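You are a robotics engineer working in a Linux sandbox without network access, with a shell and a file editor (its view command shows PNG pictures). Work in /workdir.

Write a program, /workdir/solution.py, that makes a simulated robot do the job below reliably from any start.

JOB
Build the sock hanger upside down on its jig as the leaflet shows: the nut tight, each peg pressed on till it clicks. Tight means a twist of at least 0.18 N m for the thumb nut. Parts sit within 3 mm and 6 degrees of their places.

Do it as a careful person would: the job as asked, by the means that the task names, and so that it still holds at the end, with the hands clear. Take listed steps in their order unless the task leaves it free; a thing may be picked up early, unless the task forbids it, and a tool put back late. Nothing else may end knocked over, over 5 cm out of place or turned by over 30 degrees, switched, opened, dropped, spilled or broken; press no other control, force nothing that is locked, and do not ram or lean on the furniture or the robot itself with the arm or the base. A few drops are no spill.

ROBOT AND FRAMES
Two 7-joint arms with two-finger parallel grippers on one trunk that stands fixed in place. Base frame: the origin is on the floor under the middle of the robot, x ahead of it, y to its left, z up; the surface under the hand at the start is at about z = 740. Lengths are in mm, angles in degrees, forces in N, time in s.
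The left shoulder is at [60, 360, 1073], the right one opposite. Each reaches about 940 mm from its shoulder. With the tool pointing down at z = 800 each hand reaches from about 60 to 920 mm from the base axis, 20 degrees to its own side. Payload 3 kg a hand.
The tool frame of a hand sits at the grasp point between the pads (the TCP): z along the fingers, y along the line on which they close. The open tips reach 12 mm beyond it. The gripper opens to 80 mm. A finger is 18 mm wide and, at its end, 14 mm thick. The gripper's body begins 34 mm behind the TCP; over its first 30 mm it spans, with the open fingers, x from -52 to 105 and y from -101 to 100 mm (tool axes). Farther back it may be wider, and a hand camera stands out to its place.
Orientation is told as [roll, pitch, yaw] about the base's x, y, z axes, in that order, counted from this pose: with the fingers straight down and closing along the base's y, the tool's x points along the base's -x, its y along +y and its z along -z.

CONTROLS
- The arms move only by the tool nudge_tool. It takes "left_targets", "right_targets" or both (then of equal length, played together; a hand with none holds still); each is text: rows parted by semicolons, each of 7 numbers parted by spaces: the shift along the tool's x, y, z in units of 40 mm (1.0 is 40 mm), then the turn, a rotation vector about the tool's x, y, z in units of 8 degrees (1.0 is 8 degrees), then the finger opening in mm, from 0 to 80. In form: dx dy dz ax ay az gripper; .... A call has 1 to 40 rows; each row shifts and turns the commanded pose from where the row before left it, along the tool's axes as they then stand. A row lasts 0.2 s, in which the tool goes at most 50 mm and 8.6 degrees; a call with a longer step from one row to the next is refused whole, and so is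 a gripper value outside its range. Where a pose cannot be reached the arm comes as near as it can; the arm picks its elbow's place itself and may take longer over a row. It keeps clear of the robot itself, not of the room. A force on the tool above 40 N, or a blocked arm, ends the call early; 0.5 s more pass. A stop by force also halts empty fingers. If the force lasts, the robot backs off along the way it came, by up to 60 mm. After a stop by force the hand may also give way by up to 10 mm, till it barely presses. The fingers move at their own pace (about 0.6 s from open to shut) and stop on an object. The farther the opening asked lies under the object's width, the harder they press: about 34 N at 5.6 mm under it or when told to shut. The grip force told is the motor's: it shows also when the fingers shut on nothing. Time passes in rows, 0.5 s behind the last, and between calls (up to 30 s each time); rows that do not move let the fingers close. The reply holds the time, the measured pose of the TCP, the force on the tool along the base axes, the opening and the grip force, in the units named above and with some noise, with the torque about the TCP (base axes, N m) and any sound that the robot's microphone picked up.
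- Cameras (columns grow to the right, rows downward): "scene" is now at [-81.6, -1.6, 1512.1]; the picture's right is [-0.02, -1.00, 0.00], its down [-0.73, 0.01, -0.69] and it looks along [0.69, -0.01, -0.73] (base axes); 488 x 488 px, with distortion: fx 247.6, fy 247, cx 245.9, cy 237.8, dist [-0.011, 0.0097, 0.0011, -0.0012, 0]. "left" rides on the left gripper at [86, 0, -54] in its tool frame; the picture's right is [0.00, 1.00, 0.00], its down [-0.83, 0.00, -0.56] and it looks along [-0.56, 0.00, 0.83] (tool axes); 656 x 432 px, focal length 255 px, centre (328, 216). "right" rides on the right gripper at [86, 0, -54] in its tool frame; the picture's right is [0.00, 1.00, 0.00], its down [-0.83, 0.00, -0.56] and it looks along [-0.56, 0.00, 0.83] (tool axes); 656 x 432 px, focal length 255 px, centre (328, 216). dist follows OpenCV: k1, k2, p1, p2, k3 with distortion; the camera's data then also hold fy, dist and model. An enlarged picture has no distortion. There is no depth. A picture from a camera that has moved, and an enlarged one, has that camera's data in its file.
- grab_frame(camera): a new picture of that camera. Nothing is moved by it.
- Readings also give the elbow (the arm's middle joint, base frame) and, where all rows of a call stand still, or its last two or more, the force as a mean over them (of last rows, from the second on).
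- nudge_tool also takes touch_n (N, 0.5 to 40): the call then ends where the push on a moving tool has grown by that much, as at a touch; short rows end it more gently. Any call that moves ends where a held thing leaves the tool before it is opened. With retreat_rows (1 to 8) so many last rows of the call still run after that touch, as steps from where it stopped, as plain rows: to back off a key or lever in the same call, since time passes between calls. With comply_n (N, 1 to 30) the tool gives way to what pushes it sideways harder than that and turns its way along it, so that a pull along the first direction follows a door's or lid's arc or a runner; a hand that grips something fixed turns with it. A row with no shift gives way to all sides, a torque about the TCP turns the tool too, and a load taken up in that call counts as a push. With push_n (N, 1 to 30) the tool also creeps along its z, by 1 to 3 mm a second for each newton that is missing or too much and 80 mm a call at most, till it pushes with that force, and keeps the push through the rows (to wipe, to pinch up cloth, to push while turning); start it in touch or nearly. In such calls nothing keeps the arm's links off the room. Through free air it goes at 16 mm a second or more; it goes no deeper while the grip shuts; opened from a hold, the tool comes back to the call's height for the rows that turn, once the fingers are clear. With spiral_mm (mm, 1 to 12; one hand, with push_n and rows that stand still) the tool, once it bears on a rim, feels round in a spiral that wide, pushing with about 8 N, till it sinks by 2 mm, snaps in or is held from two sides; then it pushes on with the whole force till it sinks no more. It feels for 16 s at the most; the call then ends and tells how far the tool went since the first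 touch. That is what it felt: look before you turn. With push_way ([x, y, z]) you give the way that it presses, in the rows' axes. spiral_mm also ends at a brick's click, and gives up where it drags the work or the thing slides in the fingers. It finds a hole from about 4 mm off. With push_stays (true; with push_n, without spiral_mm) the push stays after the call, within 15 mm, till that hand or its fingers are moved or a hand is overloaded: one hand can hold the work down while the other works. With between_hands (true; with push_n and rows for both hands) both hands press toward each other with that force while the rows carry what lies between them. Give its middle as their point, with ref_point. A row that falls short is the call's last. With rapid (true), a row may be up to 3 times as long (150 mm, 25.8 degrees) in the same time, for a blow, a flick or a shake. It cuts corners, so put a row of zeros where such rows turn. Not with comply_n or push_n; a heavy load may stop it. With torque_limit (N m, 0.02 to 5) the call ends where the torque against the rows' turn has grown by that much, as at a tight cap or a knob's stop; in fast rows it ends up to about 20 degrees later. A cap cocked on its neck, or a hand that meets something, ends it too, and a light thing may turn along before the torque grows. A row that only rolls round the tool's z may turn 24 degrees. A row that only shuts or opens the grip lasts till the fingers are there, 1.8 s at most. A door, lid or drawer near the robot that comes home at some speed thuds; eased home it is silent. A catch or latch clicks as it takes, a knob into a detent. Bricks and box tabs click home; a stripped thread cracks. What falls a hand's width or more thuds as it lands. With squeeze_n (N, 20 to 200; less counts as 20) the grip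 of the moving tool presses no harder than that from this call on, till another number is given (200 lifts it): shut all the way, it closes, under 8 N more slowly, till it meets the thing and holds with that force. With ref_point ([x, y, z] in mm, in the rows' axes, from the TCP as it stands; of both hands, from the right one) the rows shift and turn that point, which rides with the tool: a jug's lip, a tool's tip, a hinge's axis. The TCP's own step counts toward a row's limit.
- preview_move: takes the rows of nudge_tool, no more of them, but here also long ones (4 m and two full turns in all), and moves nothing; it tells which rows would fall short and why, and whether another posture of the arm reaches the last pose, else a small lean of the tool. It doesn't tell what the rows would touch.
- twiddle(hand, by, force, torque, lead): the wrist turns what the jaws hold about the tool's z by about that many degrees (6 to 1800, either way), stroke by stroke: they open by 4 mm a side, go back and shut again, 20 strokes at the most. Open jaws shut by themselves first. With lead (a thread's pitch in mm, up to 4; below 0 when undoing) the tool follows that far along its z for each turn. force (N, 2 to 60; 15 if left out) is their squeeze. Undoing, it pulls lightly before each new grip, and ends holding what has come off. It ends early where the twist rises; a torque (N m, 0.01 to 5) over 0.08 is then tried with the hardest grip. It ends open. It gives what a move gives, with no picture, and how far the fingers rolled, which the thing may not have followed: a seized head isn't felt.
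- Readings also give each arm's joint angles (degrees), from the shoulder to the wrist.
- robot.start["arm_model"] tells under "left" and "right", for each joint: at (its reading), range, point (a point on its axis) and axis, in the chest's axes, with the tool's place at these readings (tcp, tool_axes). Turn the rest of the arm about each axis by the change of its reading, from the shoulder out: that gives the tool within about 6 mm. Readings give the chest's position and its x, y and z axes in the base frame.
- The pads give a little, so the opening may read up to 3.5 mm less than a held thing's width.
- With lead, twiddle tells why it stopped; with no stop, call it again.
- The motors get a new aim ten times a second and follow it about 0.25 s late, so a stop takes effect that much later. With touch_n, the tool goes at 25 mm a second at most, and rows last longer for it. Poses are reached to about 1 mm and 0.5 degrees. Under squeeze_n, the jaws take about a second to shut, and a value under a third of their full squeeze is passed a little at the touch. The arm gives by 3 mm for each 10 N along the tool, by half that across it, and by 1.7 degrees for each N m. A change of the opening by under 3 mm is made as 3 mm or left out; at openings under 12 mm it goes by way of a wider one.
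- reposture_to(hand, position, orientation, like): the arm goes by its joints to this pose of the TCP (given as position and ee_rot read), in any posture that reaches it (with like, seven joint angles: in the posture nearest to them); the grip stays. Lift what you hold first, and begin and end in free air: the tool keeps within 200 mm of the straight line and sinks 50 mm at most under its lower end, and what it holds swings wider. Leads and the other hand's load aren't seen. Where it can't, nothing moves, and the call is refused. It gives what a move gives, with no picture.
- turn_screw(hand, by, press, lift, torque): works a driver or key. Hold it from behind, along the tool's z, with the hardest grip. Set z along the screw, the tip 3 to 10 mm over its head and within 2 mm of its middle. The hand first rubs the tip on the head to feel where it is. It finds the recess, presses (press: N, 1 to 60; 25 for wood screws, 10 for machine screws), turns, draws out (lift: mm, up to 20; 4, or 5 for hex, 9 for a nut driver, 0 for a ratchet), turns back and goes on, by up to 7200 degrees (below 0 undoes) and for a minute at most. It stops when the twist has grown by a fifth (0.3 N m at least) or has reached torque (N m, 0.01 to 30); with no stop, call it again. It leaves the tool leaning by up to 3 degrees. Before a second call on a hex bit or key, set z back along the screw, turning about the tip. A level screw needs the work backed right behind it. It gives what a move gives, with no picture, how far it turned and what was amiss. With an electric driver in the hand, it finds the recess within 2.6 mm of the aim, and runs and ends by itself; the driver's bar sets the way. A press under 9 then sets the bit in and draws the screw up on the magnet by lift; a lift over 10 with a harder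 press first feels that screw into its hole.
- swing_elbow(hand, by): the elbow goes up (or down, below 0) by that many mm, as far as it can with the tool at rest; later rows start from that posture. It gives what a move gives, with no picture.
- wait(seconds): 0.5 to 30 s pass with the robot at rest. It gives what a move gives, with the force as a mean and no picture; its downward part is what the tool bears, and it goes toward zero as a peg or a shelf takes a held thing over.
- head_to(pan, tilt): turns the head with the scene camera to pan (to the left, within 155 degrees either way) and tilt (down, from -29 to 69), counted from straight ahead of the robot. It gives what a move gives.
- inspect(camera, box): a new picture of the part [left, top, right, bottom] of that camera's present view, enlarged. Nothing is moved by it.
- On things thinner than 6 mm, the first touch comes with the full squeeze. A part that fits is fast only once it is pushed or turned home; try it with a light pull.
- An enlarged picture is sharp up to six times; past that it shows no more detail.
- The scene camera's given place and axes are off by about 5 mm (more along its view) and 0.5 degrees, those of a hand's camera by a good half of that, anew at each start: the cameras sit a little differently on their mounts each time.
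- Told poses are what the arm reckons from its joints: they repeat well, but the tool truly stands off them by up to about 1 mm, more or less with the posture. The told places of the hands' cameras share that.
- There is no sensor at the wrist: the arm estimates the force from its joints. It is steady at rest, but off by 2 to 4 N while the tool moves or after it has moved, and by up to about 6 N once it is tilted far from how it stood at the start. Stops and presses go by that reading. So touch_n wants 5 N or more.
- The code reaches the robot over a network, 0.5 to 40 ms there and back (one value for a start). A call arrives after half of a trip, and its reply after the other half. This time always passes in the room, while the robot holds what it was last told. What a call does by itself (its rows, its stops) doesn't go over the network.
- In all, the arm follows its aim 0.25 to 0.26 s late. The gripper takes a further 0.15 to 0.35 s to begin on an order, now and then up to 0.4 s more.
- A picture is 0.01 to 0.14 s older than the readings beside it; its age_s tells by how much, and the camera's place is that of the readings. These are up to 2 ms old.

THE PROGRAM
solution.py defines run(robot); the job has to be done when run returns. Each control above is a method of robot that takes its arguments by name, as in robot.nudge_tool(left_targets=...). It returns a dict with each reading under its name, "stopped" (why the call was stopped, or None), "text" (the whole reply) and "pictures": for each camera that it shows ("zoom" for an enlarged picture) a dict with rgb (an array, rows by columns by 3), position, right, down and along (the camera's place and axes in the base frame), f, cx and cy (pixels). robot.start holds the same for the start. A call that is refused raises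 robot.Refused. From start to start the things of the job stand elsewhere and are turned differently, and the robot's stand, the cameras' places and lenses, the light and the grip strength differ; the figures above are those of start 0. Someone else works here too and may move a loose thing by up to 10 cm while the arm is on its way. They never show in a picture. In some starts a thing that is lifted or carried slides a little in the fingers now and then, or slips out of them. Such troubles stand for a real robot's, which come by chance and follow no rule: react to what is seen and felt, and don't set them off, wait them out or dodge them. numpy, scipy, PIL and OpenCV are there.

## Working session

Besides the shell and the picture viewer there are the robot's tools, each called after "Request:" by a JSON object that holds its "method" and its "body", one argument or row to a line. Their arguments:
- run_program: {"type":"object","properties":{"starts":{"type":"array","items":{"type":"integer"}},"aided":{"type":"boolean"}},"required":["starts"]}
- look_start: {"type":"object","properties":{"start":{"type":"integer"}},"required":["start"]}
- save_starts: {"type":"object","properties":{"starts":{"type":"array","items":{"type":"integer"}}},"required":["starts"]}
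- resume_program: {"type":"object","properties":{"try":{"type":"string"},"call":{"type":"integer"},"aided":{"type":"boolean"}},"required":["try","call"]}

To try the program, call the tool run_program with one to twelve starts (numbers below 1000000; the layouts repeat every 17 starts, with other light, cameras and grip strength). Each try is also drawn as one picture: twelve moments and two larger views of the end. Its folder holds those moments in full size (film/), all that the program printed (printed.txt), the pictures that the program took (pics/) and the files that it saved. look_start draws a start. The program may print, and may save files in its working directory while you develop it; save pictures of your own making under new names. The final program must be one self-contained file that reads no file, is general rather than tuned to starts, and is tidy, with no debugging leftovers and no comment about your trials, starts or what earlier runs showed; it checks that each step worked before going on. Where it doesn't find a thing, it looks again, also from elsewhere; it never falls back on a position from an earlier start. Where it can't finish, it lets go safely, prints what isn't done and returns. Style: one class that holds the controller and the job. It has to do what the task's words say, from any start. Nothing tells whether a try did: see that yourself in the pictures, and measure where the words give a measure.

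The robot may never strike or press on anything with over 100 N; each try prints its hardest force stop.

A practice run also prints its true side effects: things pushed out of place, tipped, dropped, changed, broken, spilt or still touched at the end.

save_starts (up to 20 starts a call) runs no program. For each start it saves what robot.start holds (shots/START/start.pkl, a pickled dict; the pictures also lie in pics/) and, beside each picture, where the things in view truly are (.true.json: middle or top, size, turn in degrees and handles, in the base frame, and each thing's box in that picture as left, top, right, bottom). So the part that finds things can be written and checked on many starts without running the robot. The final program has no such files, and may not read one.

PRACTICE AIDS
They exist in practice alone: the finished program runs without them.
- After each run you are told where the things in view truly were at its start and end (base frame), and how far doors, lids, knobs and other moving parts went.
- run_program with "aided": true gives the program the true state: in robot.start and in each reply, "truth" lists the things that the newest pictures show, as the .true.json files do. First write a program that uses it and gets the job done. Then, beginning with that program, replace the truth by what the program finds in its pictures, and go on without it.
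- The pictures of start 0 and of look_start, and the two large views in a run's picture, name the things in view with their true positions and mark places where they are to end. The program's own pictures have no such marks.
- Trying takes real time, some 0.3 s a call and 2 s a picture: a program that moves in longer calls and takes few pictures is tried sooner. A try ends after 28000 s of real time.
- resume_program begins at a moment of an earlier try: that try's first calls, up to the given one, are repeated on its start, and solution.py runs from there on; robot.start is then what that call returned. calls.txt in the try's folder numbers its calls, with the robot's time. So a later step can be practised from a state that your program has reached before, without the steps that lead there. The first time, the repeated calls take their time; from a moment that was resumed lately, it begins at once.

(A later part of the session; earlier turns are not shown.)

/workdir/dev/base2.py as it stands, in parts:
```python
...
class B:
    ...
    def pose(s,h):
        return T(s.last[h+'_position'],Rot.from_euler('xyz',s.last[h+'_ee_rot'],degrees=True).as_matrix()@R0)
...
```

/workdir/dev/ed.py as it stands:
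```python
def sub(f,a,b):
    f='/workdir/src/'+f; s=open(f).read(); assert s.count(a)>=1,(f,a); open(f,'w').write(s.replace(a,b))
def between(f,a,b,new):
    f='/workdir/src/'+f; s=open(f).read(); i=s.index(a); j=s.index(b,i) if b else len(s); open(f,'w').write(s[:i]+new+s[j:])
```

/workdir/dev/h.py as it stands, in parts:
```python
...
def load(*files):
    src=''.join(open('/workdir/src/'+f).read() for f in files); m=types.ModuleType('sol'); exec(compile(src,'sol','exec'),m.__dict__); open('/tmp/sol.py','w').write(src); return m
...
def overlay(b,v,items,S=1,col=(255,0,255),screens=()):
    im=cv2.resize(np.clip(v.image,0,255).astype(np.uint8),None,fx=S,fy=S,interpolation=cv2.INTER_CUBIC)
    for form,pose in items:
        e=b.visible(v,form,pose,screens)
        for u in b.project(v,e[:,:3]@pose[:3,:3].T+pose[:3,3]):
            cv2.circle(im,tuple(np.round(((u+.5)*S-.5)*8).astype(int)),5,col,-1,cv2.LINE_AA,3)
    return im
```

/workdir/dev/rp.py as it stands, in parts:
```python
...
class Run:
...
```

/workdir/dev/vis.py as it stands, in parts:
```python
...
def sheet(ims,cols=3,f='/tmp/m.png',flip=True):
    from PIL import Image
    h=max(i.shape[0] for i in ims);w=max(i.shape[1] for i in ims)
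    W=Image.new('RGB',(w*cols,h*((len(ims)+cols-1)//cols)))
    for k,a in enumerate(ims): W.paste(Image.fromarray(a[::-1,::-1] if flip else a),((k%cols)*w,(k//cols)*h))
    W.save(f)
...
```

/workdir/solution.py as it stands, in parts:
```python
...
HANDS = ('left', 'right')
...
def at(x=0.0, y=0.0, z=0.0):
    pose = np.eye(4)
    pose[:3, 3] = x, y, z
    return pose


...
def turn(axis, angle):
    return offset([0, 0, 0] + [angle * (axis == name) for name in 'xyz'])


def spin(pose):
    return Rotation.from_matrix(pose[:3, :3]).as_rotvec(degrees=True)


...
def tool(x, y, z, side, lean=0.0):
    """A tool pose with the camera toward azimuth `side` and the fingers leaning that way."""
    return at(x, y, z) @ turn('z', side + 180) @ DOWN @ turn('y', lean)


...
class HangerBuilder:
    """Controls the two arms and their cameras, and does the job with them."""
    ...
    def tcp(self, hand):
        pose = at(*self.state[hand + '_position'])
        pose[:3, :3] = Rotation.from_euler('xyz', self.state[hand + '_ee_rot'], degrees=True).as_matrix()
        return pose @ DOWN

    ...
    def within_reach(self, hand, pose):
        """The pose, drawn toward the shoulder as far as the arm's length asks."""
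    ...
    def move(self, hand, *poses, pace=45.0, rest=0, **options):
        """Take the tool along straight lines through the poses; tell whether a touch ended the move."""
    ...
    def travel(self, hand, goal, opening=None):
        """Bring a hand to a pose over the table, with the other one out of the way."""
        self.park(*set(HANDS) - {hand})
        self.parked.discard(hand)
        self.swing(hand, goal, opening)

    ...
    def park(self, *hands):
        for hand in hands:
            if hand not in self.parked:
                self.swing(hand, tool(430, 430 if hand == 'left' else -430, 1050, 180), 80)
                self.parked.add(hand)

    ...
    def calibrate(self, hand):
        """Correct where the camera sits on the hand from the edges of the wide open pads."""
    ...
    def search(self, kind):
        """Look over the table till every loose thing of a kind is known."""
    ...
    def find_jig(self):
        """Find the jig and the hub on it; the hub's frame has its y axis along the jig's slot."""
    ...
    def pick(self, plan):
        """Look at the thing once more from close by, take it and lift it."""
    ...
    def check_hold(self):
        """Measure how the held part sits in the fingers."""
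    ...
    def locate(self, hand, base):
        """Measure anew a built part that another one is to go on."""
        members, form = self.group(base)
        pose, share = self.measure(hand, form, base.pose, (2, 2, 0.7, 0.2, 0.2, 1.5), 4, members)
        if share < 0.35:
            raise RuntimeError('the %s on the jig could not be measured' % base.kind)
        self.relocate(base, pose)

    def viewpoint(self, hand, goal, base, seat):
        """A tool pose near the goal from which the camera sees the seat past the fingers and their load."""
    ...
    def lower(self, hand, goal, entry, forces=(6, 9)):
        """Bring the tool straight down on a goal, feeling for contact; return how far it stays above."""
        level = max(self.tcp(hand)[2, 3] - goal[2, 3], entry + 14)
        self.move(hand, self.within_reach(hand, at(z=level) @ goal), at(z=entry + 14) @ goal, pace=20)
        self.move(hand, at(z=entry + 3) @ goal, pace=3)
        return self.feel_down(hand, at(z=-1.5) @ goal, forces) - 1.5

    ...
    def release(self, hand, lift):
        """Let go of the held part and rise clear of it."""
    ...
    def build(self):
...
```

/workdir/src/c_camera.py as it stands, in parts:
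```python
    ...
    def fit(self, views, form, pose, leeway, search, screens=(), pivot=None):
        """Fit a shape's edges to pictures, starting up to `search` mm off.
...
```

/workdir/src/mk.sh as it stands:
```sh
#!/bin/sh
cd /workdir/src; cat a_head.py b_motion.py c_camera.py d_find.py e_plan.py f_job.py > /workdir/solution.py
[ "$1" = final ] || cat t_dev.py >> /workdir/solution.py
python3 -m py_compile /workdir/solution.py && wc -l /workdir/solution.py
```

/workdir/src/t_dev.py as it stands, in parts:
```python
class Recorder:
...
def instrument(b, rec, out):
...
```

```bash
cd /workdir/src; ./mk.sh; ls /workdir/dev /workdir/runs /workdir/start0/pics; cat ../dev/h.py; cat ../dev/t_plan.py; cat ../dev/t_hold.py; ls /workdir/runs/018_start9
```

```text
1166 /workdir/solution.py
/workdir/dev:
base.py
base2.py
ed.py
h.py
kin.py
logsheet.py
mont.py
rp.py
t_cal.py
t_cal2.py
t_find.py
t_hold.py
t_plan.py
vis.py

/workdir/runs:
002_start0
003_start0
004_start0
006_start0
007_start0
008_start0
009_start0
010_start0
011_start0
012_start0
013_start0
014_start0
015_start1
015_start10
015_start14
015_start2
015_start5
015_start6
015_start7
015_start9
016_start9
017_start0
018_start0
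018_start13
018_start9

/workdir/start0/pics:
000_left.json
000_left.png
000_right.json
000_right.png
000_scene.json
000_scene.png
import sys,glob,pickle,types,time; sys.path.insert(0,'/workdir'); sys.path.insert(0,'/workdir/dev')
import numpy as np, cv2
from vis import sheet
def load(*files):
    src=''.join(open('/workdir/src/'+f).read() for f in files); m=types.ModuleType('sol'); exec(compile(src,'sol','exec'),m.__dict__); open('/tmp/sol.py','w').write(src); return m
def builder(S,start): return S.HangerBuilder(types.SimpleNamespace(start=start))
def overlay(b,v,items,S=1,col=(255,0,255),screens=()):
    im=cv2.resize(np.clip(v.image,0,255).astype(np.uint8),None,fx=S,fy=S,interpolation=cv2.INTER_CUBIC)
    for form,pose in items:
        e=b.visible(v,form,pose,screens)
        for u in b.project(v,e[:,:3]@pose[:3,:3].T+pose[:3,3]):
            cv2.circle(im,tuple(np.round(((u+.5)*S-.5)*8).astype(int)),5,col,-1,cv2.LINE_AA,3)
    return im
from h import *
import json
S=load('a_head.py','b_motion.py','c_camera.py','d_find.py','e_plan.py','f_job.py'); NS=types.SimpleNamespace; at,turn=S.at,S.turn
K={'hanger arm':'arm','clamp disc':'disc','thumb nut':'nut','red hanger peg':'red','yellow hanger peg':'yellow','blue hanger peg':'blue'}
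def world(s):
    b=builder(S,pickle.load(open(f'/workdir/shots/{s}/start.pkl','rb'))); th={}
    for f in glob.glob(f'/workdir/shots/{s}/pics/*.true.json'):
        d=json.load(open(f)); d=d if isinstance(d,list) else d['things']
        for t in d: th[t['name'],tuple(t['centre'])]=t
    b.loose=[NS(kind=K[t['name']],pose=at(*t['centre'][:2],750.3 if 'peg' in t['name'] else 740)@turn('z',t['yaw'])) for t in th.values() if t['name'] in K]
    b.jig=NS(kind='jig',pose=at(775.2,-20.4,740),parent=None); b.hub=NS(kind='hub',pose=at(775.2,-20.4,815.5),parent=None); b.built=[b.jig,b.hub]
    return b
if __name__=='__main__':
  for s in sys.argv[1:]:
    b=world(s); out=[]; t0=time.time()
    def pick(p):
        b.forget(p.thing); b.held=p.thing; out.append('%s%s%d/%.0f:%.0f'%(p.thing.kind[0],p.hand[0].upper(),round(180-S.slant(p.grasp)),p.grasp[0 if p.thing.kind=='arm' else 2,3],p.cost))
    def install(base,seat): t=b.held; b.held=None; t.pose=base.pose@seat; t.parent=base; b.built.append(t)
    def set_down(pl): t=b.held; b.held=None; t.pose=pl; b.loose.append(t); out.append('RELAY')
    b.pick=pick; b.install=install; b.set_down=set_down; b.park=lambda *h:None; b.calibrate=lambda h:True; b.find_jig=lambda:None; b.search=lambda k:[t for t in b.loose if t.kind==k]
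    def drag(p): p.thing.pose=at(*p.way)@p.thing.pose; out.append('DRAG%s/%.0f'%(p.way[:2].round(),p.cost))
    b.drag=drag
    b.tighten=lambda:setattr(b.built[-1],'pose',b.hub.pose@at(z=22)); b.attempt=lambda f,*a:f(*a)
    try: b.build()
    except RuntimeError as e: out.append(str(e))
    print(s,'%.0fs'%(time.time()-t0),*out,flush=True)
from rp import *
for name in sys.argv[1:]:
    R=Run(name); S=R.S; b=R.b; want=None; o=[]
    for l in open(R.dir+'/trace.txt'):
        if 'PLAN' in l: want=l.split()[2:4]
        if ' hold ' in l and want:
            n=int(l[1:l.index(']')]); v=R.view(n); k,p0,p1,sh=R.fits[n][0]; h=want[1]; want=None
            b.held=NS(kind=k,hand=h,in_hand=np.linalg.inv(b.tcp(h))@p0); b.photo=lambda *a,**k:v; f=b.fit; L=[]
            b.fit=lambda *a:(L.append(f(*a)),L[-1])[1]
            b.check_hold(); b.fit=f; e=np.linalg.inv(p0)@b.tcp(h)@b.held.in_hand
            o.append(('%s %.1f %.1f %.1f/%.1f %.1f %.1f q%.2f n%d'%(k[0],*e[:3,3],*S.spin(e),L[0][1],len(L))).replace('0.','.'))
    print(name,' | '.join(o[:16]))
calls.txt
film
film.png
log.pkl
pics
printed.txt
solution.py
trace.txt
```

View /workdir/start0/pics/000_scene.png

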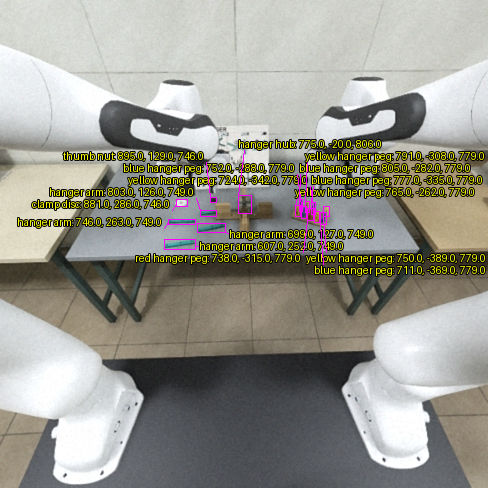

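```bash
cd /workdir/src; PYTHONPATH=/workdir/dev python3 - <<'E'
from ed import *
between('t_dev.py','def run(robot):',None,'''def job(b, note): b.build()


RESUME = None
KEEP = ('opening', 'mount', 'parked', 'loose', 'built', 'jig', 'hub', 'held', 'pressing', 'home', 'state')


def run(robot):
    import pickle, traceback
    rec = Recorder(robot); out = []; snaps = {}
    if RESUME:
        d = pickle.load(open('/workdir/runs/%s/log.pkl' % RESUME[0], 'rb')); rec.start = d['start']
    b = HangerBuilder(rec)
    if RESUME: vars(b).update(pickle.loads(d['snaps'][RESUME[1]])); b.state = robot.start
    note = instrument(b, rec, out); f = b.attempt
    def attempt(*a):
        snaps[len(rec.log)] = pickle.dumps({k: v for k, v in vars(b).items() if k in KEEP}); note('STEP', a[1] if len(a) > 1 else a[0].__name__)
        return f(*a)
    b.attempt = attempt
    try: job(b, note)
    except Exception: print(traceback.format_exc()[-500:])
    finally:
        pickle.dump(dict(start=rec.start, log=rec.log, fits=rec.fits, mount=b.mount, snaps=snaps), open('log.pkl', 'wb')); open('trace.txt', 'w').write('\\n'.join(out) + '\\n')
''')
E
cat > t_exp.py <<'E'


def job(b, note):
    b.park(*HANDS)
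    for hand in HANDS: b.calibrate(hand)
    b.find_jig()
    b.attempt(b.fit_part, 'arm', b.hub, turn('z', 270) @ at(69))
    arm = b.built[-1]
    trials = [(0,0,0,0),(.7,0,0,0),(-.7,0,0,0),(0,.7,0,0),(0,-.7,0,0),(1.3,0,0,0),(-1.3,0,0,0),(0,1.3,0,0),(0,-1.3,0,0),(0,0,3,0),(0,0,-3,0),(0,0,0,3),(0,0,0,-3),(2,0,0,0),(-2,0,0,0),(0,2,0,0),(0,-2,0,0),(3,0,0,0),(-3,0,0,0),(0,0,6,0),(0,0,0,6),(0,0,0,0)]
    for kind, x in (('blue', 49), ('yellow', 5)):
        if not trials: break
        plan = b.plan(b.search(kind), arm.pose @ at(x, 0, 10.5)); b.pick(plan); hand = plan.hand
        seat = inv(arm.pose) @ plan.goal
        view = b.viewpoint(hand, plan.goal @ inv(b.held.in_hand), arm, plan.goal); b.travel(hand, view); b.clicked = False
        while trials and not b.clicked:
            t = trials.pop(0)
            b.check_hold(); b.locate(hand, arm)
            goal = arm.pose @ at(t[0], t[1]) @ at(x, 0, 18) @ turn('x', t[2]) @ turn('y', t[3]) @ at(-x, 0, -18) @ seat @ inv(b.held.in_hand)
            h = b.lower(hand, at(z=2.5) @ goal, 5, (6,)) + 2.5
            e = inv(arm.pose @ at(x, 0, 10.5)) @ b.tcp(hand) @ b.held.in_hand @ inv(inv(at(x, 0, 10.5)) @ seat)
            print(t, 'h %.1f' % h, e[:2, 3].round(1), spin(e).round(1), b.state[hand + '_force'], b.clicked, arm.pose[:2, 3].round(1))
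            if not b.clicked: b.move(hand, at(z=11) @ goal, pace=1, touch_n=6)
            if not b.clicked: b.move(hand, at(z=view[2, 3] - goal[2, 3]) @ goal, view, pace=10, rest=2)
        if b.clicked:
            print('clicked'); t = b.release(hand, 60); t.pose = arm.pose @ seat; t.parent = arm; b.built.append(t)
E
./mk.sh; cat t_exp.py >> ../solution.py
```

```text
1181 /workdir/solution.py
```

Request:
{"method": "run_program", "body": {
  "starts": [0]
}}

```text
start 0: the program ran to its end; ended at 378 s after 316 calls; force stops 0; side effects: hanger blue3 is still touched; picture: runs/019_start0/film.png
truly, at the start (base frame, mm): hanger arm middle [607.0, 252.0, 749.0], turned -80.0 degrees; hanger arm middle [699.0, 127.0, 749.0], turned -76.0 degrees; hanger arm middle [746.0, 263.0, 749.0], turned -90.0 degrees; hanger arm middle [803.0, 126.0, 749.0], turned -82.0 degrees; clamp disc middle [881.0, 286.0, 746.0], turned -101.0 degrees; yellow hanger peg middle [765.0, -262.0, 779.0], turned -117.0 degrees; blue hanger peg middle [777.0, -335.0, 779.0], turned -117.0 degrees; yellow hanger peg middle [724.0, -342.0, 779.0], turned -117.0 degrees; blue hanger peg middle [805.0, -282.0, 779.0], turned -117.0 degrees; yellow hanger peg middle [750.0, -389.0, 779.0], turned -117.0 degrees; blue hanger peg middle [752.0, -288.0, 779.0], turned -117.0 degrees; yellow hanger peg middle [791.0, -308.0, 779.0], turned -117.0 degrees; blue hanger peg middle [711.0, -369.0, 779.0], turned -117.0 degrees; thumb nut middle [895.0, 129.0, 746.0], turned -77.0 degrees; red hanger peg middle [738.0, -315.0, 779.0], turned -117.0 degrees; hanger hub middle [775.0, -20.0, 806.0], turned -90.0 degrees
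truly, at the end (base frame, mm): hanger arm middle [771.0, -88.0, 825.0], turned -94.0 degrees; hanger arm middle [699.0, 127.0, 749.0], turned -76.0 degrees; hanger arm middle [746.0, 263.0, 749.0], turned -90.0 degrees; hanger arm middle [803.0, 126.0, 749.0], turned -82.0 degrees; clamp disc middle [881.0, 286.0, 746.0], turned -101.0 degrees; yellow hanger peg middle [765.0, -262.0, 779.0], turned -117.0 degrees; blue hanger peg middle [777.0, -335.0, 779.0], turned -117.0 degrees; yellow hanger peg middle [724.0, -342.0, 779.0], turned -117.0 degrees; blue hanger peg middle [805.0, -282.0, 779.0], turned -117.0 degrees; yellow hanger peg middle [750.0, -389.0, 779.0], turned -117.0 degrees; blue hanger peg middle [752.0, -288.0, 779.0], turned -117.0 degrees; yellow hanger peg middle [791.0, -308.0, 779.0], turned -117.0 degrees; blue hanger peg middle [810.0, -144.0, 884.0], turned -90.0 degrees; thumb nut middle [895.0, 129.0, 746.0], turned -77.0 degrees; red hanger peg middle [738.0, -315.0, 779.0], turned -117.0 degrees; hanger hub middle [775.0, -19.0, 806.0], turned -91.0 degrees
(0, 0, 0, 0) h 6.6 [-0.3 -0.3] [-0.3 -0.1  0. ] [-0.2, -0.2, 4.0] False [775.3 -89. ]
(0.7, 0, 0, 0) h 6.5 [0.1 0.3] [ 0.3  0.1 -0.1] [-0.2, 0.8, 2.1] False [775.  -88.7]
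(-0.7, 0, 0, 0) h 6.9 [-1.6  0.3] [-0.   0.1 -0. ] [0.3, 0.4, 1.9] False [774.7 -89.8]
(0, 0.7, 0, 0) h 7.0 [-0.4  1.2] [ 0.3  0.2 -0.1] [-1.1, 1.6, 2.1] False [774.2 -90.3]
(0, -0.7, 0, 0) h 7.5 [-0.2  0.1] [-0.   0.1  0.2] [-0.2, 1.4, 4.7] False [774.3 -91. ]
(1.3, 0, 0, 0) h 7.3 [0.9 0.4] [ 0.1  0.  -0.3] [1.6, -0.4, 3.3] False [773.2 -90.6]
(-1.3, 0, 0, 0) h 8.7 [-1.6 -0.3] [0.  0.  0.1] [-1.0, -0.4, 2.4] False [772.3 -90.7]
(0, 1.3, 0, 0) h 8.8 [-0.3  1.8] [ 0.2 -0.1 -0. ] [-0.1, 1.2, 2.7] False [772.3 -90.6]
(0, -1.3, 0, 0) h 9.0 [-0.8 -1.1] [-0.1  0.1  0.3] [0.7, 1.2, 2.9] False [772.6 -90.3]
(0, 0, 3, 0) h 7.1 [0.  0.6] [2.7 0.  0.4] [1.0, -0.6, 2.0] False [772.8 -90.8]
(0, 0, -3, 0) h 7.4 [0.4 0.3] [-3.1 -0.2  0. ] [0.3, 0.4, 2.6] False [772.3 -90.4]
(0, 0, 0, 3) h 8.6 [-0.7  0.1] [ 0.3  2.9 -0.4] [0.2, -0.5, 1.7] False [771.8 -90.2]
(0, 0, 0, -3) h 7.2 [1.8 0.4] [ 0.1 -3.4  0. ] [-0.5, 0.8, 3.4] False [771.7 -90.2]
(2, 0, 0, 0) h 7.5 [2.  0.1] [ 0.  -0.   0.1] [-0.5, 0.3, 4.1] False [770.9 -88.8]
(-2, 0, 0, 0) h 9.1 [-2.1 -0.1] [-0.2 -0.1  0. ] [0.1, 0.1, 3.2] False [771.  -89.1]
(0, 2, 0, 0) h 8.5 [-0.4  2.9] [-0.  -0.2 -0. ] [1.8, -0.3, 2.1] False [771.  -89.4]
(0, -2, 0, 0) h 8.9 [-0.2 -2. ] [-0.  -0.   0.1] [-0.4, 1.1, 4.5] False [771.7 -89.2]
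(3, 0, 0, 0) h 7.6 [3.2 0.6] [-0.1  0.1 -0.3] [-0.3, -0.4, 3.6] False [771.6 -89.4]
(-3, 0, 0, 0) h 9.0 [-2.7 -0.2] [-0.3 -0.2 -0.1] [0.5, 1.7, 1.6] False [771.2 -88.7]
(0, 0, 6, 0) h 7.5 [0.1 1.5] [ 5.9 -0.2 -0.3] [0.3, 0.0, 4.0] False [771.4 -88.4]
(0, 0, 0, 6) h 8.8 [-0.8  0.2] [ 0.   5.9 -0. ] [0.9, 0.5, 1.8] False [771.1 -88.2]
(0, 0, 0, 0) h 9.2 [-1.   0.1] [0.2 0.2 0.2] [0.6, 0.1, 0.9] False [771. -88.]
```

```bash
cd /workdir/runs/019_start0; grep -n "" trace.txt | sed -n '62,135p' | cut -d: -f2- | cut -c1-150 | sed 's/ q \[.*//; s/ w [0-9.]*//'
```

```text
[90]   move r 124.2 [709.8, -327.1, 954.5] [-0.4, 0.7, -0.5]   F [0.5, 0.1, 2.3] 
[91]   move r 125.3 [709.6, -327.7, 955.0] [-0.6, 0.1, 0.0]   F [-0.9, 0.0, 2.4] 
[94] survey 757 -325 ['board 757 -325 739 y63 s0 q0.93', 'red 737 -315 750 y-114 s0 q0.77', 'yellow 749 -389 750 y-116 s0 q0.82', 'yellow 790 -308 750
[95]   move r 130.9 [813.7, -397.3, 954.9] [0.6, 0.3, -0.1]   F [1.0, -0.3, 2.4] 
[96]   move r 132.0 [813.2, -397.6, 954.8] [0.1, 0.0, -0.2]   F [0.6, -0.7, 2.1] 
[99] survey 860 -400 ['board 757 -325 739 y62 s0 q0.69', 'red 737 -315 750 y-117 s0 q0.84', 'yellow 790 -308 750 y-117 s0 q0.81', 'yellow 749 -388 750
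[100]   move r 137.6 [709.1, -328.1, 953.5] [-1.0, -0.5, -1.5]   F [1.1, -0.5, 2.7] 
[101]   move r 138.8 [710.5, -327.9, 955.4] [0.4, -0.3, 0.4]   F [0.5, 0.2, 2.0] 
[104] survey 757 -325 ['board 756 -325 739 y62 s0 q0.94', 'red 737 -315 750 y-114 s0 q0.78', 'yellow 749 -389 750 y-116 s0 q0.83', 'yellow 790 -308 75
[105]   move r 144.9 [655.1, -564.6, 955.3] [-0.5, 0.1, 0.3]   F [-0.3, 0.8, 3.3] 
[106]   move r 146.1 [656.1, -564.6, 955.3] [0.5, 0.1, 0.3]   F [0.1, 0.0, 2.6] 
[109] survey 700 -580 []
[110]   move r 154.2 [430.0, -429.4, 1050.6] [0.0, 0.6, 0.6]   F [2.1, -1.3, 2.9] 
[111]   move r 155.3 [430.2, -430.7, 1049.6] [0.2, -0.7, -0.4]   F [-0.2, 0.7, 2.4] 
[112]   move l 161.3 [693.0, 228.7, 954.4] [-1.0, -0.8, -0.6]   F [1.9, 0.3, 3.4] 
[113]   move l 162.5 [693.7, 229.2, 954.8] [-0.3, -0.3, -0.2]   F [0.7, -1.2, 2.4] 
[120] survey 740 220 ['arm 699 126 739 y-75 s0 q0.90', 'arm 745 263 739 y-89 s0 q0.86', 'arm 802 125 739 y-82 s0 q0.82', 'disc 881 286 740 y0 s0 q0.83
[121]   move l 166.8 [599.1, 82.2, 955.2] [0.8, 0.6, 0.2]   F [0.5, -0.2, 1.6] 
[122]   move l 167.9 [597.8, 80.9, 955.5] [-0.5, -0.7, 0.5]   F [1.3, -0.7, 2.1] 
[128] survey 640 60 ['arm 699 127 739 y-75 s0 q0.90']
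[129]   move l 171.9 [815.6, 133.7, 955.0] [0.6, 0.2, 0.0]   F [-0.3, 0.6, 3.1] 
[130]   move l 173.1 [814.4, 133.4, 954.6] [-0.6, -0.1, -0.4]   F [-0.7, 0.0, 3.7] 
[136] survey 860 120 ['arm 802 125 739 y-82 s0 q0.92', 'arm 699 126 739 y-75 s0 q0.89', 'disc 880 286 740 y0 s0 q0.80', 'nut 895 129 740 y-9 s0 q0.47'
[137]   move l 177.5 [592.5, 394.9, 956.4] [-0.6, -1.9, 1.4]   F [1.4, -1.0, 4.1] 
[138]   move l 178.7 [592.9, 397.7, 955.0] [-0.2, 0.9, 0.0]   F [2.0, 0.1, 1.3] 
[141] survey 640 400 []
[142]   move l 181.8 [813.1, 397.4, 956.0] [0.0, -0.3, 1.0]   F [1.2, -1.8, 3.9] 
[143]   move l 182.9 [812.8, 397.5, 954.4] [-0.3, -0.2, -0.6]   F [1.2, -1.2, 3.1] 
[145] survey 860 400 ['disc 881 286 740 y-1 s0 q0.79']
[146]   move l 184.9 [654.5, 564.2, 955.6] [-1.0, -0.5, 0.6]   F [3.0, -2.8, 0.8] 
[147]   move l 186.0 [656.7, 564.8, 954.7] [1.2, 0.1, -0.3]   F [0.3, -1.6, 2.0] 
[150] survey 700 580 []
[150] PLAN blue right cost 3.9 [710.0, -369.0, 750.0] -> [775.0, -139.0, 826.0] grasp [0.0, 0.0, 57.0] lean 0 open 22.8
[151]   move l 193.1 [428.1, 429.9, 1048.3] [-1.9, -0.1, -1.7]   F [1.2, -2.9, 1.9] 
[152]   move l 194.2 [430.3, 430.1, 1049.9] [0.3, 0.1, -0.1]   F [0.5, 0.1, 1.0] 
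[153]   move r 197.0 [711.1, -368.6, 895.3] [0.8, 0.5, 0.3]   F [-0.4, 0.4, 1.2] 
[154]   move r 198.4 [709.4, -369.9, 852.6] [-0.9, -0.8, 0.3]   F [-0.4, -0.2, 2.8] 
[156]   move r 199.6 [710.7, -368.5, 823.2] [-0.2, 0.1, -0.1]   F [-0.1, -0.7, 2.9] 
[157]   move r 201.5 [711.4, -368.3, 807.5] [0.5, 0.3, 0.2] 6  F [-1.5, 0.1, 1.2] 
[158]   move r 202.7 [711.4, -368.3, 807.5]    F [-1.1, 0.3, 1.1] 
[159]   move r 204.0 [712.1, -368.5, 823.5] [0.7, -0.2, 0.0]   F [0.0, -0.8, -0.1] 
[159]  picked [0.7, -0.3, 0.0][-0.0, -0.0, 1.1] 0.94
[160]   move r 205.4 [710.8, -368.4, 939.6] [-1.3, 0.1, -0.6]   F [1.5, -0.6, 0.7] 
[161]   move r 207.8 [811.7, -140.0, 940.7] [1.5, -1.7, 0.5]   F [-0.6, -0.6, 1.0] 
[162]   move r 208.9 [810.3, -136.5, 913.4] [0.1, 1.8, 0.7]   F [0.1, 0.2, 1.5] 
[163]  hold [-0.3, 0.2, 0.2][0.1, 0.2, 0.0] 0.93
[164]  measure [-0.6, 0.2, -0.0][-0.0, 0.0, 0.2] 0.86
[164]  locate arm [775.3, -89.0, 815.5][0.0, -0.0, -89.7]
[165]   move r 210.2 [776.0, -137.7, 904.5] [0.3, -0.3, -0.0]   F [-0.7, -0.1, 2.1] 
[166]   move r 211.6 [775.4, -137.1, 893.7] [-0.3, 0.3, 0.2]   F [0.4, -0.4, 3.3] 
[167]   move r 213.1 [775.7, -137.0, 889.6] [-0.0, 0.4, 5.6] 6 STOP F [-0.2, -0.2, 4.0] 
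[167]  lower 4.1
[168]   move r 214.6 [775.5, -137.5, 893.8] [-0.2, -0.1, -0.2] 6  F [-0.1, -0.1, 0.8] 
[169]   move r 216.8 [809.6, -138.5, 912.5] [-0.6, -0.2, -0.2]   F [0.0, -0.5, 1.5] 
[170]  hold [-0.5, 0.0, 0.1][0.1, 0.3, 0.0] 0.96
[171]  measure [-0.2, -0.3, -0.0][-0.0, 0.0, -0.4] 0.88
[171]  locate arm [775.0, -88.7, 815.5][0.0, -0.0, -90.1]
[172]   move r 218.1 [775.3, -138.4, 904.8] [0.2, -0.7, 0.4]   F [0.0, 0.3, 1.2] 
[173]   move r 219.4 [775.4, -137.2, 892.9] [0.3, 0.5, -0.5]   F [-0.3, -0.5, 2.6] 
[174]   move r 221.0 [775.1, -137.2, 889.4] [0.0, 0.5, 5.5] 6 STOP F [-0.2, 0.8, 2.1] 
[174]  lower 4.0
[175]   move r 222.5 [774.8, -138.3, 893.8] [-0.3, -0.6, -0.1] 6  F [0.0, 0.1, 1.0] 
[176]   move r 224.6 [810.4, -138.9, 912.2] [0.2, -0.6, -0.5]   F [-0.4, 0.6, 0.1] 
[177]  hold [-0.2, 0.0, 0.1][0.1, 0.0, 0.0] 0.98
[178]  measure [1.1, -0.3, -0.0][-0.0, 0.0, -0.1] 0.85
[178]  locate arm [774.7, -89.8, 815.5][0.0, -0.0, -90.2]
[179]   move r 226.0 [774.7, -137.8, 905.0] [0.1, -0.6, 0.7]   F [-0.7, 0.2, 2.2] 
[180]   move r 227.3 [774.3, -136.5, 892.4] [-0.3, 0.7, -0.9]   F [0.0, 0.1, 3.2] 
[181]   move r 228.9 [775.0, -136.4, 889.7] [0.4, 0.8, 5.9] 6 STOP F [0.3, 0.4, 1.9] 
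[181]  lower 4.4
[182]   move r 230.4 [774.0, -137.7, 893.2] [-0.6, -0.5, -0.6] 6  F [-0.4, 1.6, 1.2] 
[183]   move r 232.6 [809.7, -139.2, 912.3] [-0.5, -0.9, -0.4]   F [-2.5, 0.4, 0.0] 
[184]  hold [-1.5, 0.0, 0.2][0.1, 1.4, 0.0] 0.98
[185]  measure [0.5, -0.5, -0.0][0.0, 0.0, -0.6] 0.82
```

```bash
cd /workdir/runs/019_start0; grep -E "hold|measure" trace.txt | tail -44 | awk '{printf "%s%s", $0, (NR%2?"  ":"\n")}' | sed 's/, /,/g'; cd /workdir/dev; python3 - <<'E'
from rp import *
R=Run('019_start0'); ns=sorted(R.fits)[-2:]; ims=[]
b=R.b
for n in ns:
    v=R.view(n); kind,p0,p1,share=max(R.fits[n],key=lambda f:f[3]); print(n,kind)
    ims.append(overlay(b,v,[(b.shapes['arm' if kind=='group' else kind],p1)],screens=v.fingers))
sheet(ims,cols=2)
E
```

```text
[163]  hold [-0.3,0.2,0.2][0.1,0.2,0.0] 0.93  [164]  measure [-0.6,0.2,-0.0][-0.0,0.0,0.2] 0.86
[170]  hold [-0.5,0.0,0.1][0.1,0.3,0.0] 0.96  [171]  measure [-0.2,-0.3,-0.0][-0.0,0.0,-0.4] 0.88
[177]  hold [-0.2,0.0,0.1][0.1,0.0,0.0] 0.98  [178]  measure [1.1,-0.3,-0.0][-0.0,0.0,-0.1] 0.85
[184]  hold [-1.5,0.0,0.2][0.1,1.4,0.0] 0.98  [185]  measure [0.5,-0.5,-0.0][0.0,0.0,-0.6] 0.82
[191]  hold [-1.4,0.0,0.2][0.1,1.3,-0.0] 0.99  [192]  measure [0.8,0.1,-0.0][0.0,0.0,0.2] 0.90
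[198]  hold [-0.3,-0.0,0.1][0.0,0.2,-0.0] 0.99  [199]  measure [-0.4,-1.1,-0.0][0.0,0.0,-0.5] 0.92
[205]  hold [-0.2,-0.0,0.0][0.0,0.2,-0.0] 0.98  [206]  measure [0.1,-0.9,-0.0][0.0,0.0,-1.1] 0.96
[212]  hold [-0.0,0.0,0.0][0.0,-0.0,-0.0] 0.99  [213]  measure [-0.1,-0.1,-0.0][0.0,0.0,-0.2] 0.96
[219]  hold [-1.1,0.0,0.1][0.0,1.1,-0.0] 1.00  [220]  measure [-0.2,0.3,-0.0][0.0,0.0,0.4] 0.95
[226]  hold [0.0,-0.0,-0.0][0.0,0.0,-0.0] 0.98  [227]  measure [0.4,0.3,-0.0][0.0,0.0,0.1] 0.96
[233]  hold [-0.4,-0.0,-0.0][-0.0,0.4,-0.0] 0.99  [234]  measure [-0.3,-0.5,-0.0][0.0,0.0,-0.2] 0.98
[240]  hold [-0.7,-0.0,0.1][-0.0,0.6,-0.0] 0.97  [241]  measure [-0.2,-0.5,-0.0][0.0,0.0,-0.7] 0.97
[247]  hold [-2.0,-0.0,0.2][-0.0,2.0,-0.0] 1.00  [248]  measure [-0.0,-0.1,-0.0][0.0,0.0,-0.3] 0.96
[254]  hold [0.1,-0.0,-0.0][-0.0,-0.1,-0.0] 0.96  [255]  measure [-1.4,-0.8,-0.0][0.0,0.0,-0.3] 0.97
[261]  hold [-0.1,-0.0,-0.0][-0.0,0.1,-0.0] 0.95  [262]  measure [0.3,0.1,-0.0][0.0,0.0,-0.2] 0.97
[268]  hold [0.0,-0.0,-0.0][-0.0,0.0,-0.0] 0.95  [269]  measure [0.3,0.0,-0.0][0.0,0.0,0.1] 0.95
[275]  hold [-1.7,0.0,0.1][0.0,1.7,-0.0] 0.97  [276]  measure [-0.2,0.7,-0.0][0.0,0.0,0.7] 0.97
[282]  hold [-0.0,0.0,0.0][-0.0,0.1,-0.0] 0.95  [283]  measure [0.1,-0.1,-0.0][0.0,0.0,0.0] 0.96
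[289]  hold [2.0,-0.0,-0.1][0.0,-2.0,0.0] 0.95  [290]  measure [-0.6,-0.4,-0.0][0.0,0.0,-0.8] 0.96
[296]  hold [0.2,-0.0,-0.0][-0.0,-0.2,-0.0] 0.95  [297]  measure [-0.3,0.2,-0.0][0.0,0.0,0.1] 0.96
[303]  hold [-1.2,0.0,0.1][0.0,1.1,-0.0] 0.98  [304]  measure [-0.2,-0.3,-0.0][0.0,0.0,-0.3] 0.96
[310]  hold [-2.1,-0.0,0.1][-0.0,2.0,-0.0] 0.96  [311]  measure [-0.2,-0.1,-0.0][0.0,0.0,0.1] 0.96
310 red
311 group
```

View /tmp/m.png

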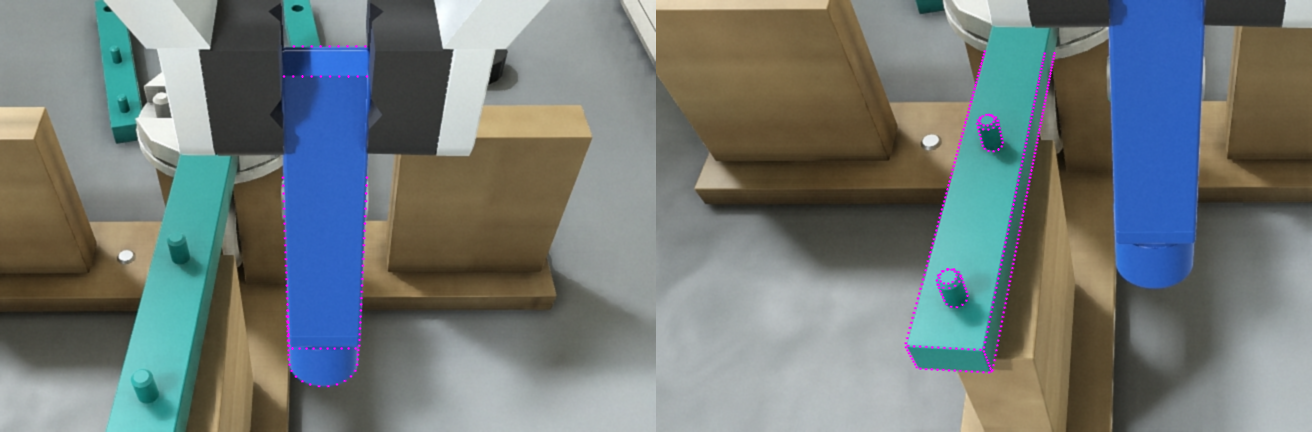

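```bash
cd /workdir/dev; cat > t_z.py <<'E'
from rp import *
for name in sys.argv[1:]:
    R=Run(name); b=R.b; S=R.S; o=[]
    for n in sorted(R.fits):
        kind,p0,p1,share=R.fits[n][-1]
        if R.log[n-1][0]!='inspect' or len(R.fits[n])>1 or share<0.6: continue
        if kind=='group': kind='hub' if np.linalg.norm(p1[:2,3]-(775,-20))<15 else 'arm'
        if kind not in('arm','hub') or abs(p1[2,3]-815.5)>3 and abs(p1[2,3]-740)>1: continue
        v=R.view(n); p1=p1.copy(); p1[2,3]=815.5 if p1[2,3]>800 else 740
        p,s=b.fit([v],b.shapes[kind],p1,(4,4,4,0,0,3),1.5,v.fingers); e=np.linalg.inv(p1)@p
        o.append('%d%s%s%s %.1f/%.1f q%.1f'%(n,R.log[n-1][1]['camera'][0].upper(),kind[0],'' if p1[2,3]>800 else 't',e[2,3],np.hypot(*e[:2,3]),s))
    print(name,' | '.join(o[:24]))
E
OMP_NUM_THREADS=1 python3 t_z.py 019_start0 018_start0 018_start9 018_start13; for r in 018_start0 018_start9 018_start13; do echo $r; grep -E "PLAN|lower" ../runs/$r/trace.txt | awk '/PLAN/{printf "| %s%s", substr($3,1,3), substr($4,1,1)} /lower/{printf " %s",$3}'; echo; done
```

```text
019_start0 12Rh 0.9/0.2 q0.8 | 33Rat 0.2/0.0 q0.9 | 42Rh 0.5/0.1 q0.9 | 51Rh 0.4/0.1 q0.9 | 52Ra 0.1/0.0 q1.0 | 164Ra -1.1/0.7 q0.9 | 171Ra -0.8/0.5 q0.9 | 178Ra -1.0/0.7 q0.9 | 185Ra -1.0/0.6 q0.9 | 192Ra -0.9/0.5 q0.9 | 199Ra -1.5/0.9 q0.9 | 206Ra -1.3/0.8 q0.9 | 213Ra -1.4/0.8 q0.9 | 220Ra -1.4/0.8 q0.9 | 227Ra -1.4/0.8 q0.9 | 234Ra -1.1/0.6 q0.9 | 241Ra -1.4/0.8 q0.9 | 248Ra -1.4/0.8 q0.9 | 255Ra -1.5/0.9 q0.9 | 262Ra -1.8/1.0 q0.9 | 269Ra -1.8/1.0 q0.9 | 276Ra -1.4/0.9 q0.9 | 283Ra -1.6/0.9 q0.9 | 290Ra -1.6/0.9 q0.9
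018_start0 12Rh 0.6/0.1 q0.8 | 31Lat -0.8/0.1 q0.9 | 41Lh -0.5/0.2 q0.8 | 50Lh -0.1/0.0 q0.8 | 51La -1.0/0.0 q0.9 | 57Rat -0.1/0.0 q1.0 | 66Rh 0.3/0.0 q0.9 | 75Rh 0.5/0.0 q0.8 | 76Ra 0.4/0.0 q0.9 | 82Lat -1.0/0.3 q1.0 | 91Lh -0.6/0.0 q0.8 | 100Lh -0.5/0.0 q0.8 | 101La -0.7/0.1 q0.9 | 105Lat -0.7/0.2 q1.0 | 114Lh -0.5/0.1 q0.8 | 121Lh -0.3/0.0 q0.8 | 131Lh -0.4/0.1 q0.7 | 132La -0.7/0.1 q1.0 | 145Lh -0.6/0.1 q0.7 | 167Lh 0.9/0.4 q0.3 | 196Rh 0.3/0.2 q0.3 | 207Rh 0.3/0.3 q0.3 | 253Ra -0.5/0.2 q1.0 | 263Ra -1.3/0.2 q0.8
018_start9 13Rh -0.2/0.0 q0.9 | 31Lat -0.7/0.0 q0.9 | 41Lh 0.4/0.0 q0.8 | 50Lh 0.1/0.0 q0.8 | 51La -0.5/0.0 q0.9 | 57Rat 0.2/0.0 q0.9 | 66Rh 0.7/0.1 q0.6 | 73Rh 0.5/0.0 q0.6 | 82Rh 0.7/0.1 q0.6 | 83Ra -0.3/0.0 q0.9 | 100Lat -0.7/0.2 q0.9 | 109Lh 0.6/0.0 q0.6 | 118Lh 0.7/0.1 q0.7 | 119La -0.5/0.1 q0.9 | 123Lat -0.4/0.1 q1.0 | 132Lh 0.6/0.0 q0.8 | 139Lh 0.2/0.0 q0.8 | 146Lh 0.6/0.0 q0.8 | 166Lat -0.0/0.0 q1.0 | 175Lh 0.2/0.1 q0.7 | 182Lh 0.2/0.1 q0.7 | 192Lh 0.3/0.0 q0.7 | 193La 0.3/0.0 q0.9 | 206Lh 0.4/0.0 q0.7
018_start13 12Rh 0.9/0.1 q0.9 | 26Lat 0.0/0.0 q0.9 | 36Lh 1.1/0.0 q0.7 | 46Lh 1.4/0.0 q0.7 | 47La 0.3/0.0 q0.9 | 53Rat 0.3/0.1 q0.9 | 62Rh 0.9/0.1 q0.7 | 71Rh 0.9/0.0 q0.6 | 72Ra -1.5/0.4 q0.9 | 77Lat 0.1/0.0 q0.9 | 86Lh 1.3/0.1 q0.5 | 96La 0.2/0.1 q0.9 | 100Lat 0.4/0.2 q1.0 | 109Lh 0.6/0.1 q0.7 | 116Lh 0.6/0.1 q0.7 | 123Lh 0.4/0.1 q0.7 | 143Lat 0.8/0.5 q0.9 | 152Lh 0.6/0.1 q0.8 | 159Lh 0.5/0.0 q0.7 | 166Lh 0.5/0.1 q0.8 | 186Lat 0.7/0.3 q0.9 | 195Lh 0.6/0.1 q0.8 | 202Lh 0.5/0.0 q0.7 | 209Lh 0.5/0.1 q0.7
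018_start0
| arml -0.8| armr 0.2| arml -0.3| arml 9.0 -0.2| disl 1.5| nutl 1.1 -2.0 -1.8| redr 6.6| yelr 7.4| yelr 8.5| yelr 10.5 1.0 8.1| yelr 10.4 10.6 10.9 3.0| yelr 8.5| blur 7.2| blur 6.4| blur 5.8 5.0 10.0 12.1 7.8 4.8 3.7| blur
018_start9
| arml -0.7| armr 6.5 -0.2| arml| arml -0.6| arml 7.2 7.9 7.3 -0.7| arml 6.8 -0.2| disl 0.9| nutl 4.3| nutl 2.3| nutl -0.3 -0.7| redr 6.6| yelr 5.9| yelr 5.4| yelr 8.5| yelr 10.1| blur 6.1| blur 7.5| blur 1.3 10.1 10.3 2.6| blur 1.9 2.3 10.5 2.4| blur 2.2 2.7 3.1 4.6 2.4| blur 2.3 2.9 11.3
018_start13
| arml -0.2| armr -0.5| arml -0.1| arml 8.0 8.0 8.3 0.0| arml 7.5 7.1 7.0 0.3| arml 7.6 7.9 7.2 -0.1| arml 5.5 5.8 7.5 -0.4| arml 7.1 7.2 6.6
```

```bash
cd /workdir/src; cat > t_exp.py <<'E'


def job(b, note):
    rng = np.random.default_rng(0)
    res = {}
    for hand, x, y, side, lean in (('right', 775, -138, 270, 0), ('right', 880, -20, 0, 27), ('left', 700, -20, 180, 0), ('left', 775, 40, 90, 10)):
        goal = tool(x, y, 900, side, lean)
        b.travel(hand, b.within_reach(hand, at(z=40) @ goal))
        for gain, step, pace in ((1, 2, 3), (.5, 2, 3), (.5, 2, 1), (0, 2, 3)):
            for rep in range(3):
                b.move(hand, b.within_reach(hand, at(*rng.uniform(-35, 35, 2), 40) @ goal), pace=20)
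                b.move(hand, at(z=22) @ goal, pace=20)
                b.move(hand, at(z=12) @ goal, pace=3)
                E = []
                for k in range(6):
                    e = (b.tcp(hand) - goal)[:2, 3]; E.append(e)
                    g = gain if gain else (1 if k == 0 else 0)
                    b.move(hand, at(*e * (1 - g), 10 - step * k) @ goal, pace=pace)
                E.append((b.tcp(hand) - goal)[:2, 3])
                res.setdefault((gain, step, pace), []).append(norm(E, axis=1))
                if rep == 0 and hand == 'right' and lean == 0: print(gain, pace, np.round(E, 1).tolist())
    for k, v in res.items(): print(k, np.mean(v, 0).round(2), np.max(v, 0).round(2))
E
./mk.sh; cat t_exp.py >> ../solution.py
```

```text
1181 /workdir/solution.py
```

Request:
{"method": "run_program", "body": {
  "starts": [0]
}}

```text
start 0: the program ran to its end; ended at 117 s after 116 calls; force stops 0; side effects: none; picture: runs/020_start0/film.png
truly, at the start (base frame, mm): hanger arm middle [607.0, 252.0, 749.0], turned -80.0 degrees; hanger arm middle [699.0, 127.0, 749.0], turned -76.0 degrees; hanger arm middle [746.0, 263.0, 749.0], turned -90.0 degrees; hanger arm middle [803.0, 126.0, 749.0], turned -82.0 degrees; clamp disc middle [881.0, 286.0, 746.0], turned -101.0 degrees; yellow hanger peg middle [765.0, -262.0, 779.0], turned -117.0 degrees; blue hanger peg middle [777.0, -335.0, 779.0], turned -117.0 degrees; yellow hanger peg middle [724.0, -342.0, 779.0], turned -117.0 degrees; blue hanger peg middle [805.0, -282.0, 779.0], turned -117.0 degrees; yellow hanger peg middle [750.0, -389.0, 779.0], turned -117.0 degrees; blue hanger peg middle [752.0, -288.0, 779.0], turned -117.0 degrees; yellow hanger peg middle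 [791.0, -308.0, 779.0], turned -117.0 degrees; blue hanger peg middle [711.0, -369.0, 779.0], turned -117.0 degrees; thumb nut middle [895.0, 129.0, 746.0], turned -77.0 degrees; red hanger peg middle [738.0, -315.0, 779.0], turned -117.0 degrees; hanger hub middle [775.0, -20.0, 806.0], turned -90.0 degrees
truly, at the end (base frame, mm): hanger arm middle [607.0, 252.0, 749.0], turned -80.0 degrees; hanger arm middle [699.0, 127.0, 749.0], turned -76.0 degrees; hanger arm middle [746.0, 263.0, 749.0], turned -90.0 degrees; hanger arm middle [803.0, 126.0, 749.0], turned -82.0 degrees; clamp disc middle [881.0, 286.0, 746.0], turned -101.0 degrees; yellow hanger peg middle [765.0, -262.0, 779.0], turned -117.0 degrees; blue hanger peg middle [777.0, -335.0, 779.0], turned -117.0 degrees; yellow hanger peg middle [724.0, -342.0, 779.0], turned -117.0 degrees; blue hanger peg middle [805.0, -282.0, 779.0], turned -117.0 degrees; yellow hanger peg middle [750.0, -389.0, 779.0], turned -117.0 degrees; blue hanger peg middle [752.0, -288.0, 779.0], turned -117.0 degrees; yellow hanger peg middle [791.0, -308.0, 779.0], turned -117.0 degrees; blue hanger peg middle [711.0, -369.0, 779.0], turned -117.0 degrees; thumb nut middle [895.0, 129.0, 746.0], turned -77.0 degrees; red hanger peg middle [738.0, -315.0, 779.0], turned -117.0 degrees; hanger hub middle [775.0, -20.0, 806.0], turned -90.0 degrees
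1 3 [[0.2, 0.0], [-0.7, -0.1], [0.6, 0.1], [-0.7, 0.1], [0.1, 0.2], [0.2, -0.1], [-0.2, 0.2]]
0.5 3 [[-0.4, 0.3], [-0.1, 0.3], [-0.3, 0.2], [-0.2, 0.3], [0.9, 0.2], [-0.4, -0.1], [0.1, 0.1]]
0.5 1 [[-0.4, 0.2], [-0.3, 0.6], [0.0, -0.1], [-0.1, -0.2], [-0.3, -0.2], [0.2, -0.2], [0.3, -0.7]]
0 3 [[0.1, 0.5], [0.3, 0.4], [0.7, 0.1], [0.5, 0.5], [0.4, -0.4], [0.2, -0.2], [0.6, 0.0]]
Traceback (most recent call last):
  File "solution.py", line 1178, in run
    try: job(b, note)
         ~~~^^^^^^^^^
  File "solution.py", line 1193, in job
    b.move(hand, at(z=22) @ goal, pace=20)
    ~~~~~~^^^^^^^^^^^^^^^^^^^^^^^^^^^^^^^^
  File "solution.py", line 1128, in g
    try: r = f(*a, **k)
             ~^^^^^^^^^
  File "solution.py", line 244, in move
    raise RuntimeError('the %s arm fell short of a pose' % hand)
RuntimeError: the right arm fell short of a pose
```

```bash
cd /workdir/src; cat > t_exp.py <<'E'


def job(b, note):
    hand = 'right'; goal = tool(775, -138, 900, 270, 0)
    b.travel(hand, at(z=40) @ goal)
    def go(pose, **k):
        b.pressing[hand] = go.cmd; b.move(hand, pose, **k); go.cmd = pose; b.pressing.clear()
        return ' '.join('%.1f' % v for v in (b.tcp(hand) - pose)[:3, 3]) + ','
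    go.cmd = b.tcp(hand)
    for name, k in (('a', dict(pace=3)), ('a', dict(pace=3)), ('slow', dict(pace=.5)), ('rest', dict(pace=3, rest=5)), ('touch', dict(pace=1, touch_n=6))):
        go(at(z=30) @ goal, pace=10); go(at(z=14) @ goal, pace=3)
        print(name, *[go(at(z=12 - 2 * i) @ goal, **k) for i in range(8)])
    print('still', *[go(go.cmd, pace=3) for i in range(6)])
    print('tiny x', *[go(at(0.2) @ go.cmd, pace=3) for i in range(10)])
    print('tiny y', *[go(at(0, 0.2) @ go.cmd, pace=3) for i in range(10)])
    print('tiny z', *[go(at(0, 0, -0.2) @ go.cmd, pace=3) for i in range(10)])
E
./mk.sh; cat t_exp.py >> ../solution.py
```

```text
1181 /workdir/solution.py
```

Request:
{"method": "resume_program", "body": {
  "try": "020_start0",
  "call": 0
}}

```text
refused: call: 1 to 116 in that try
```

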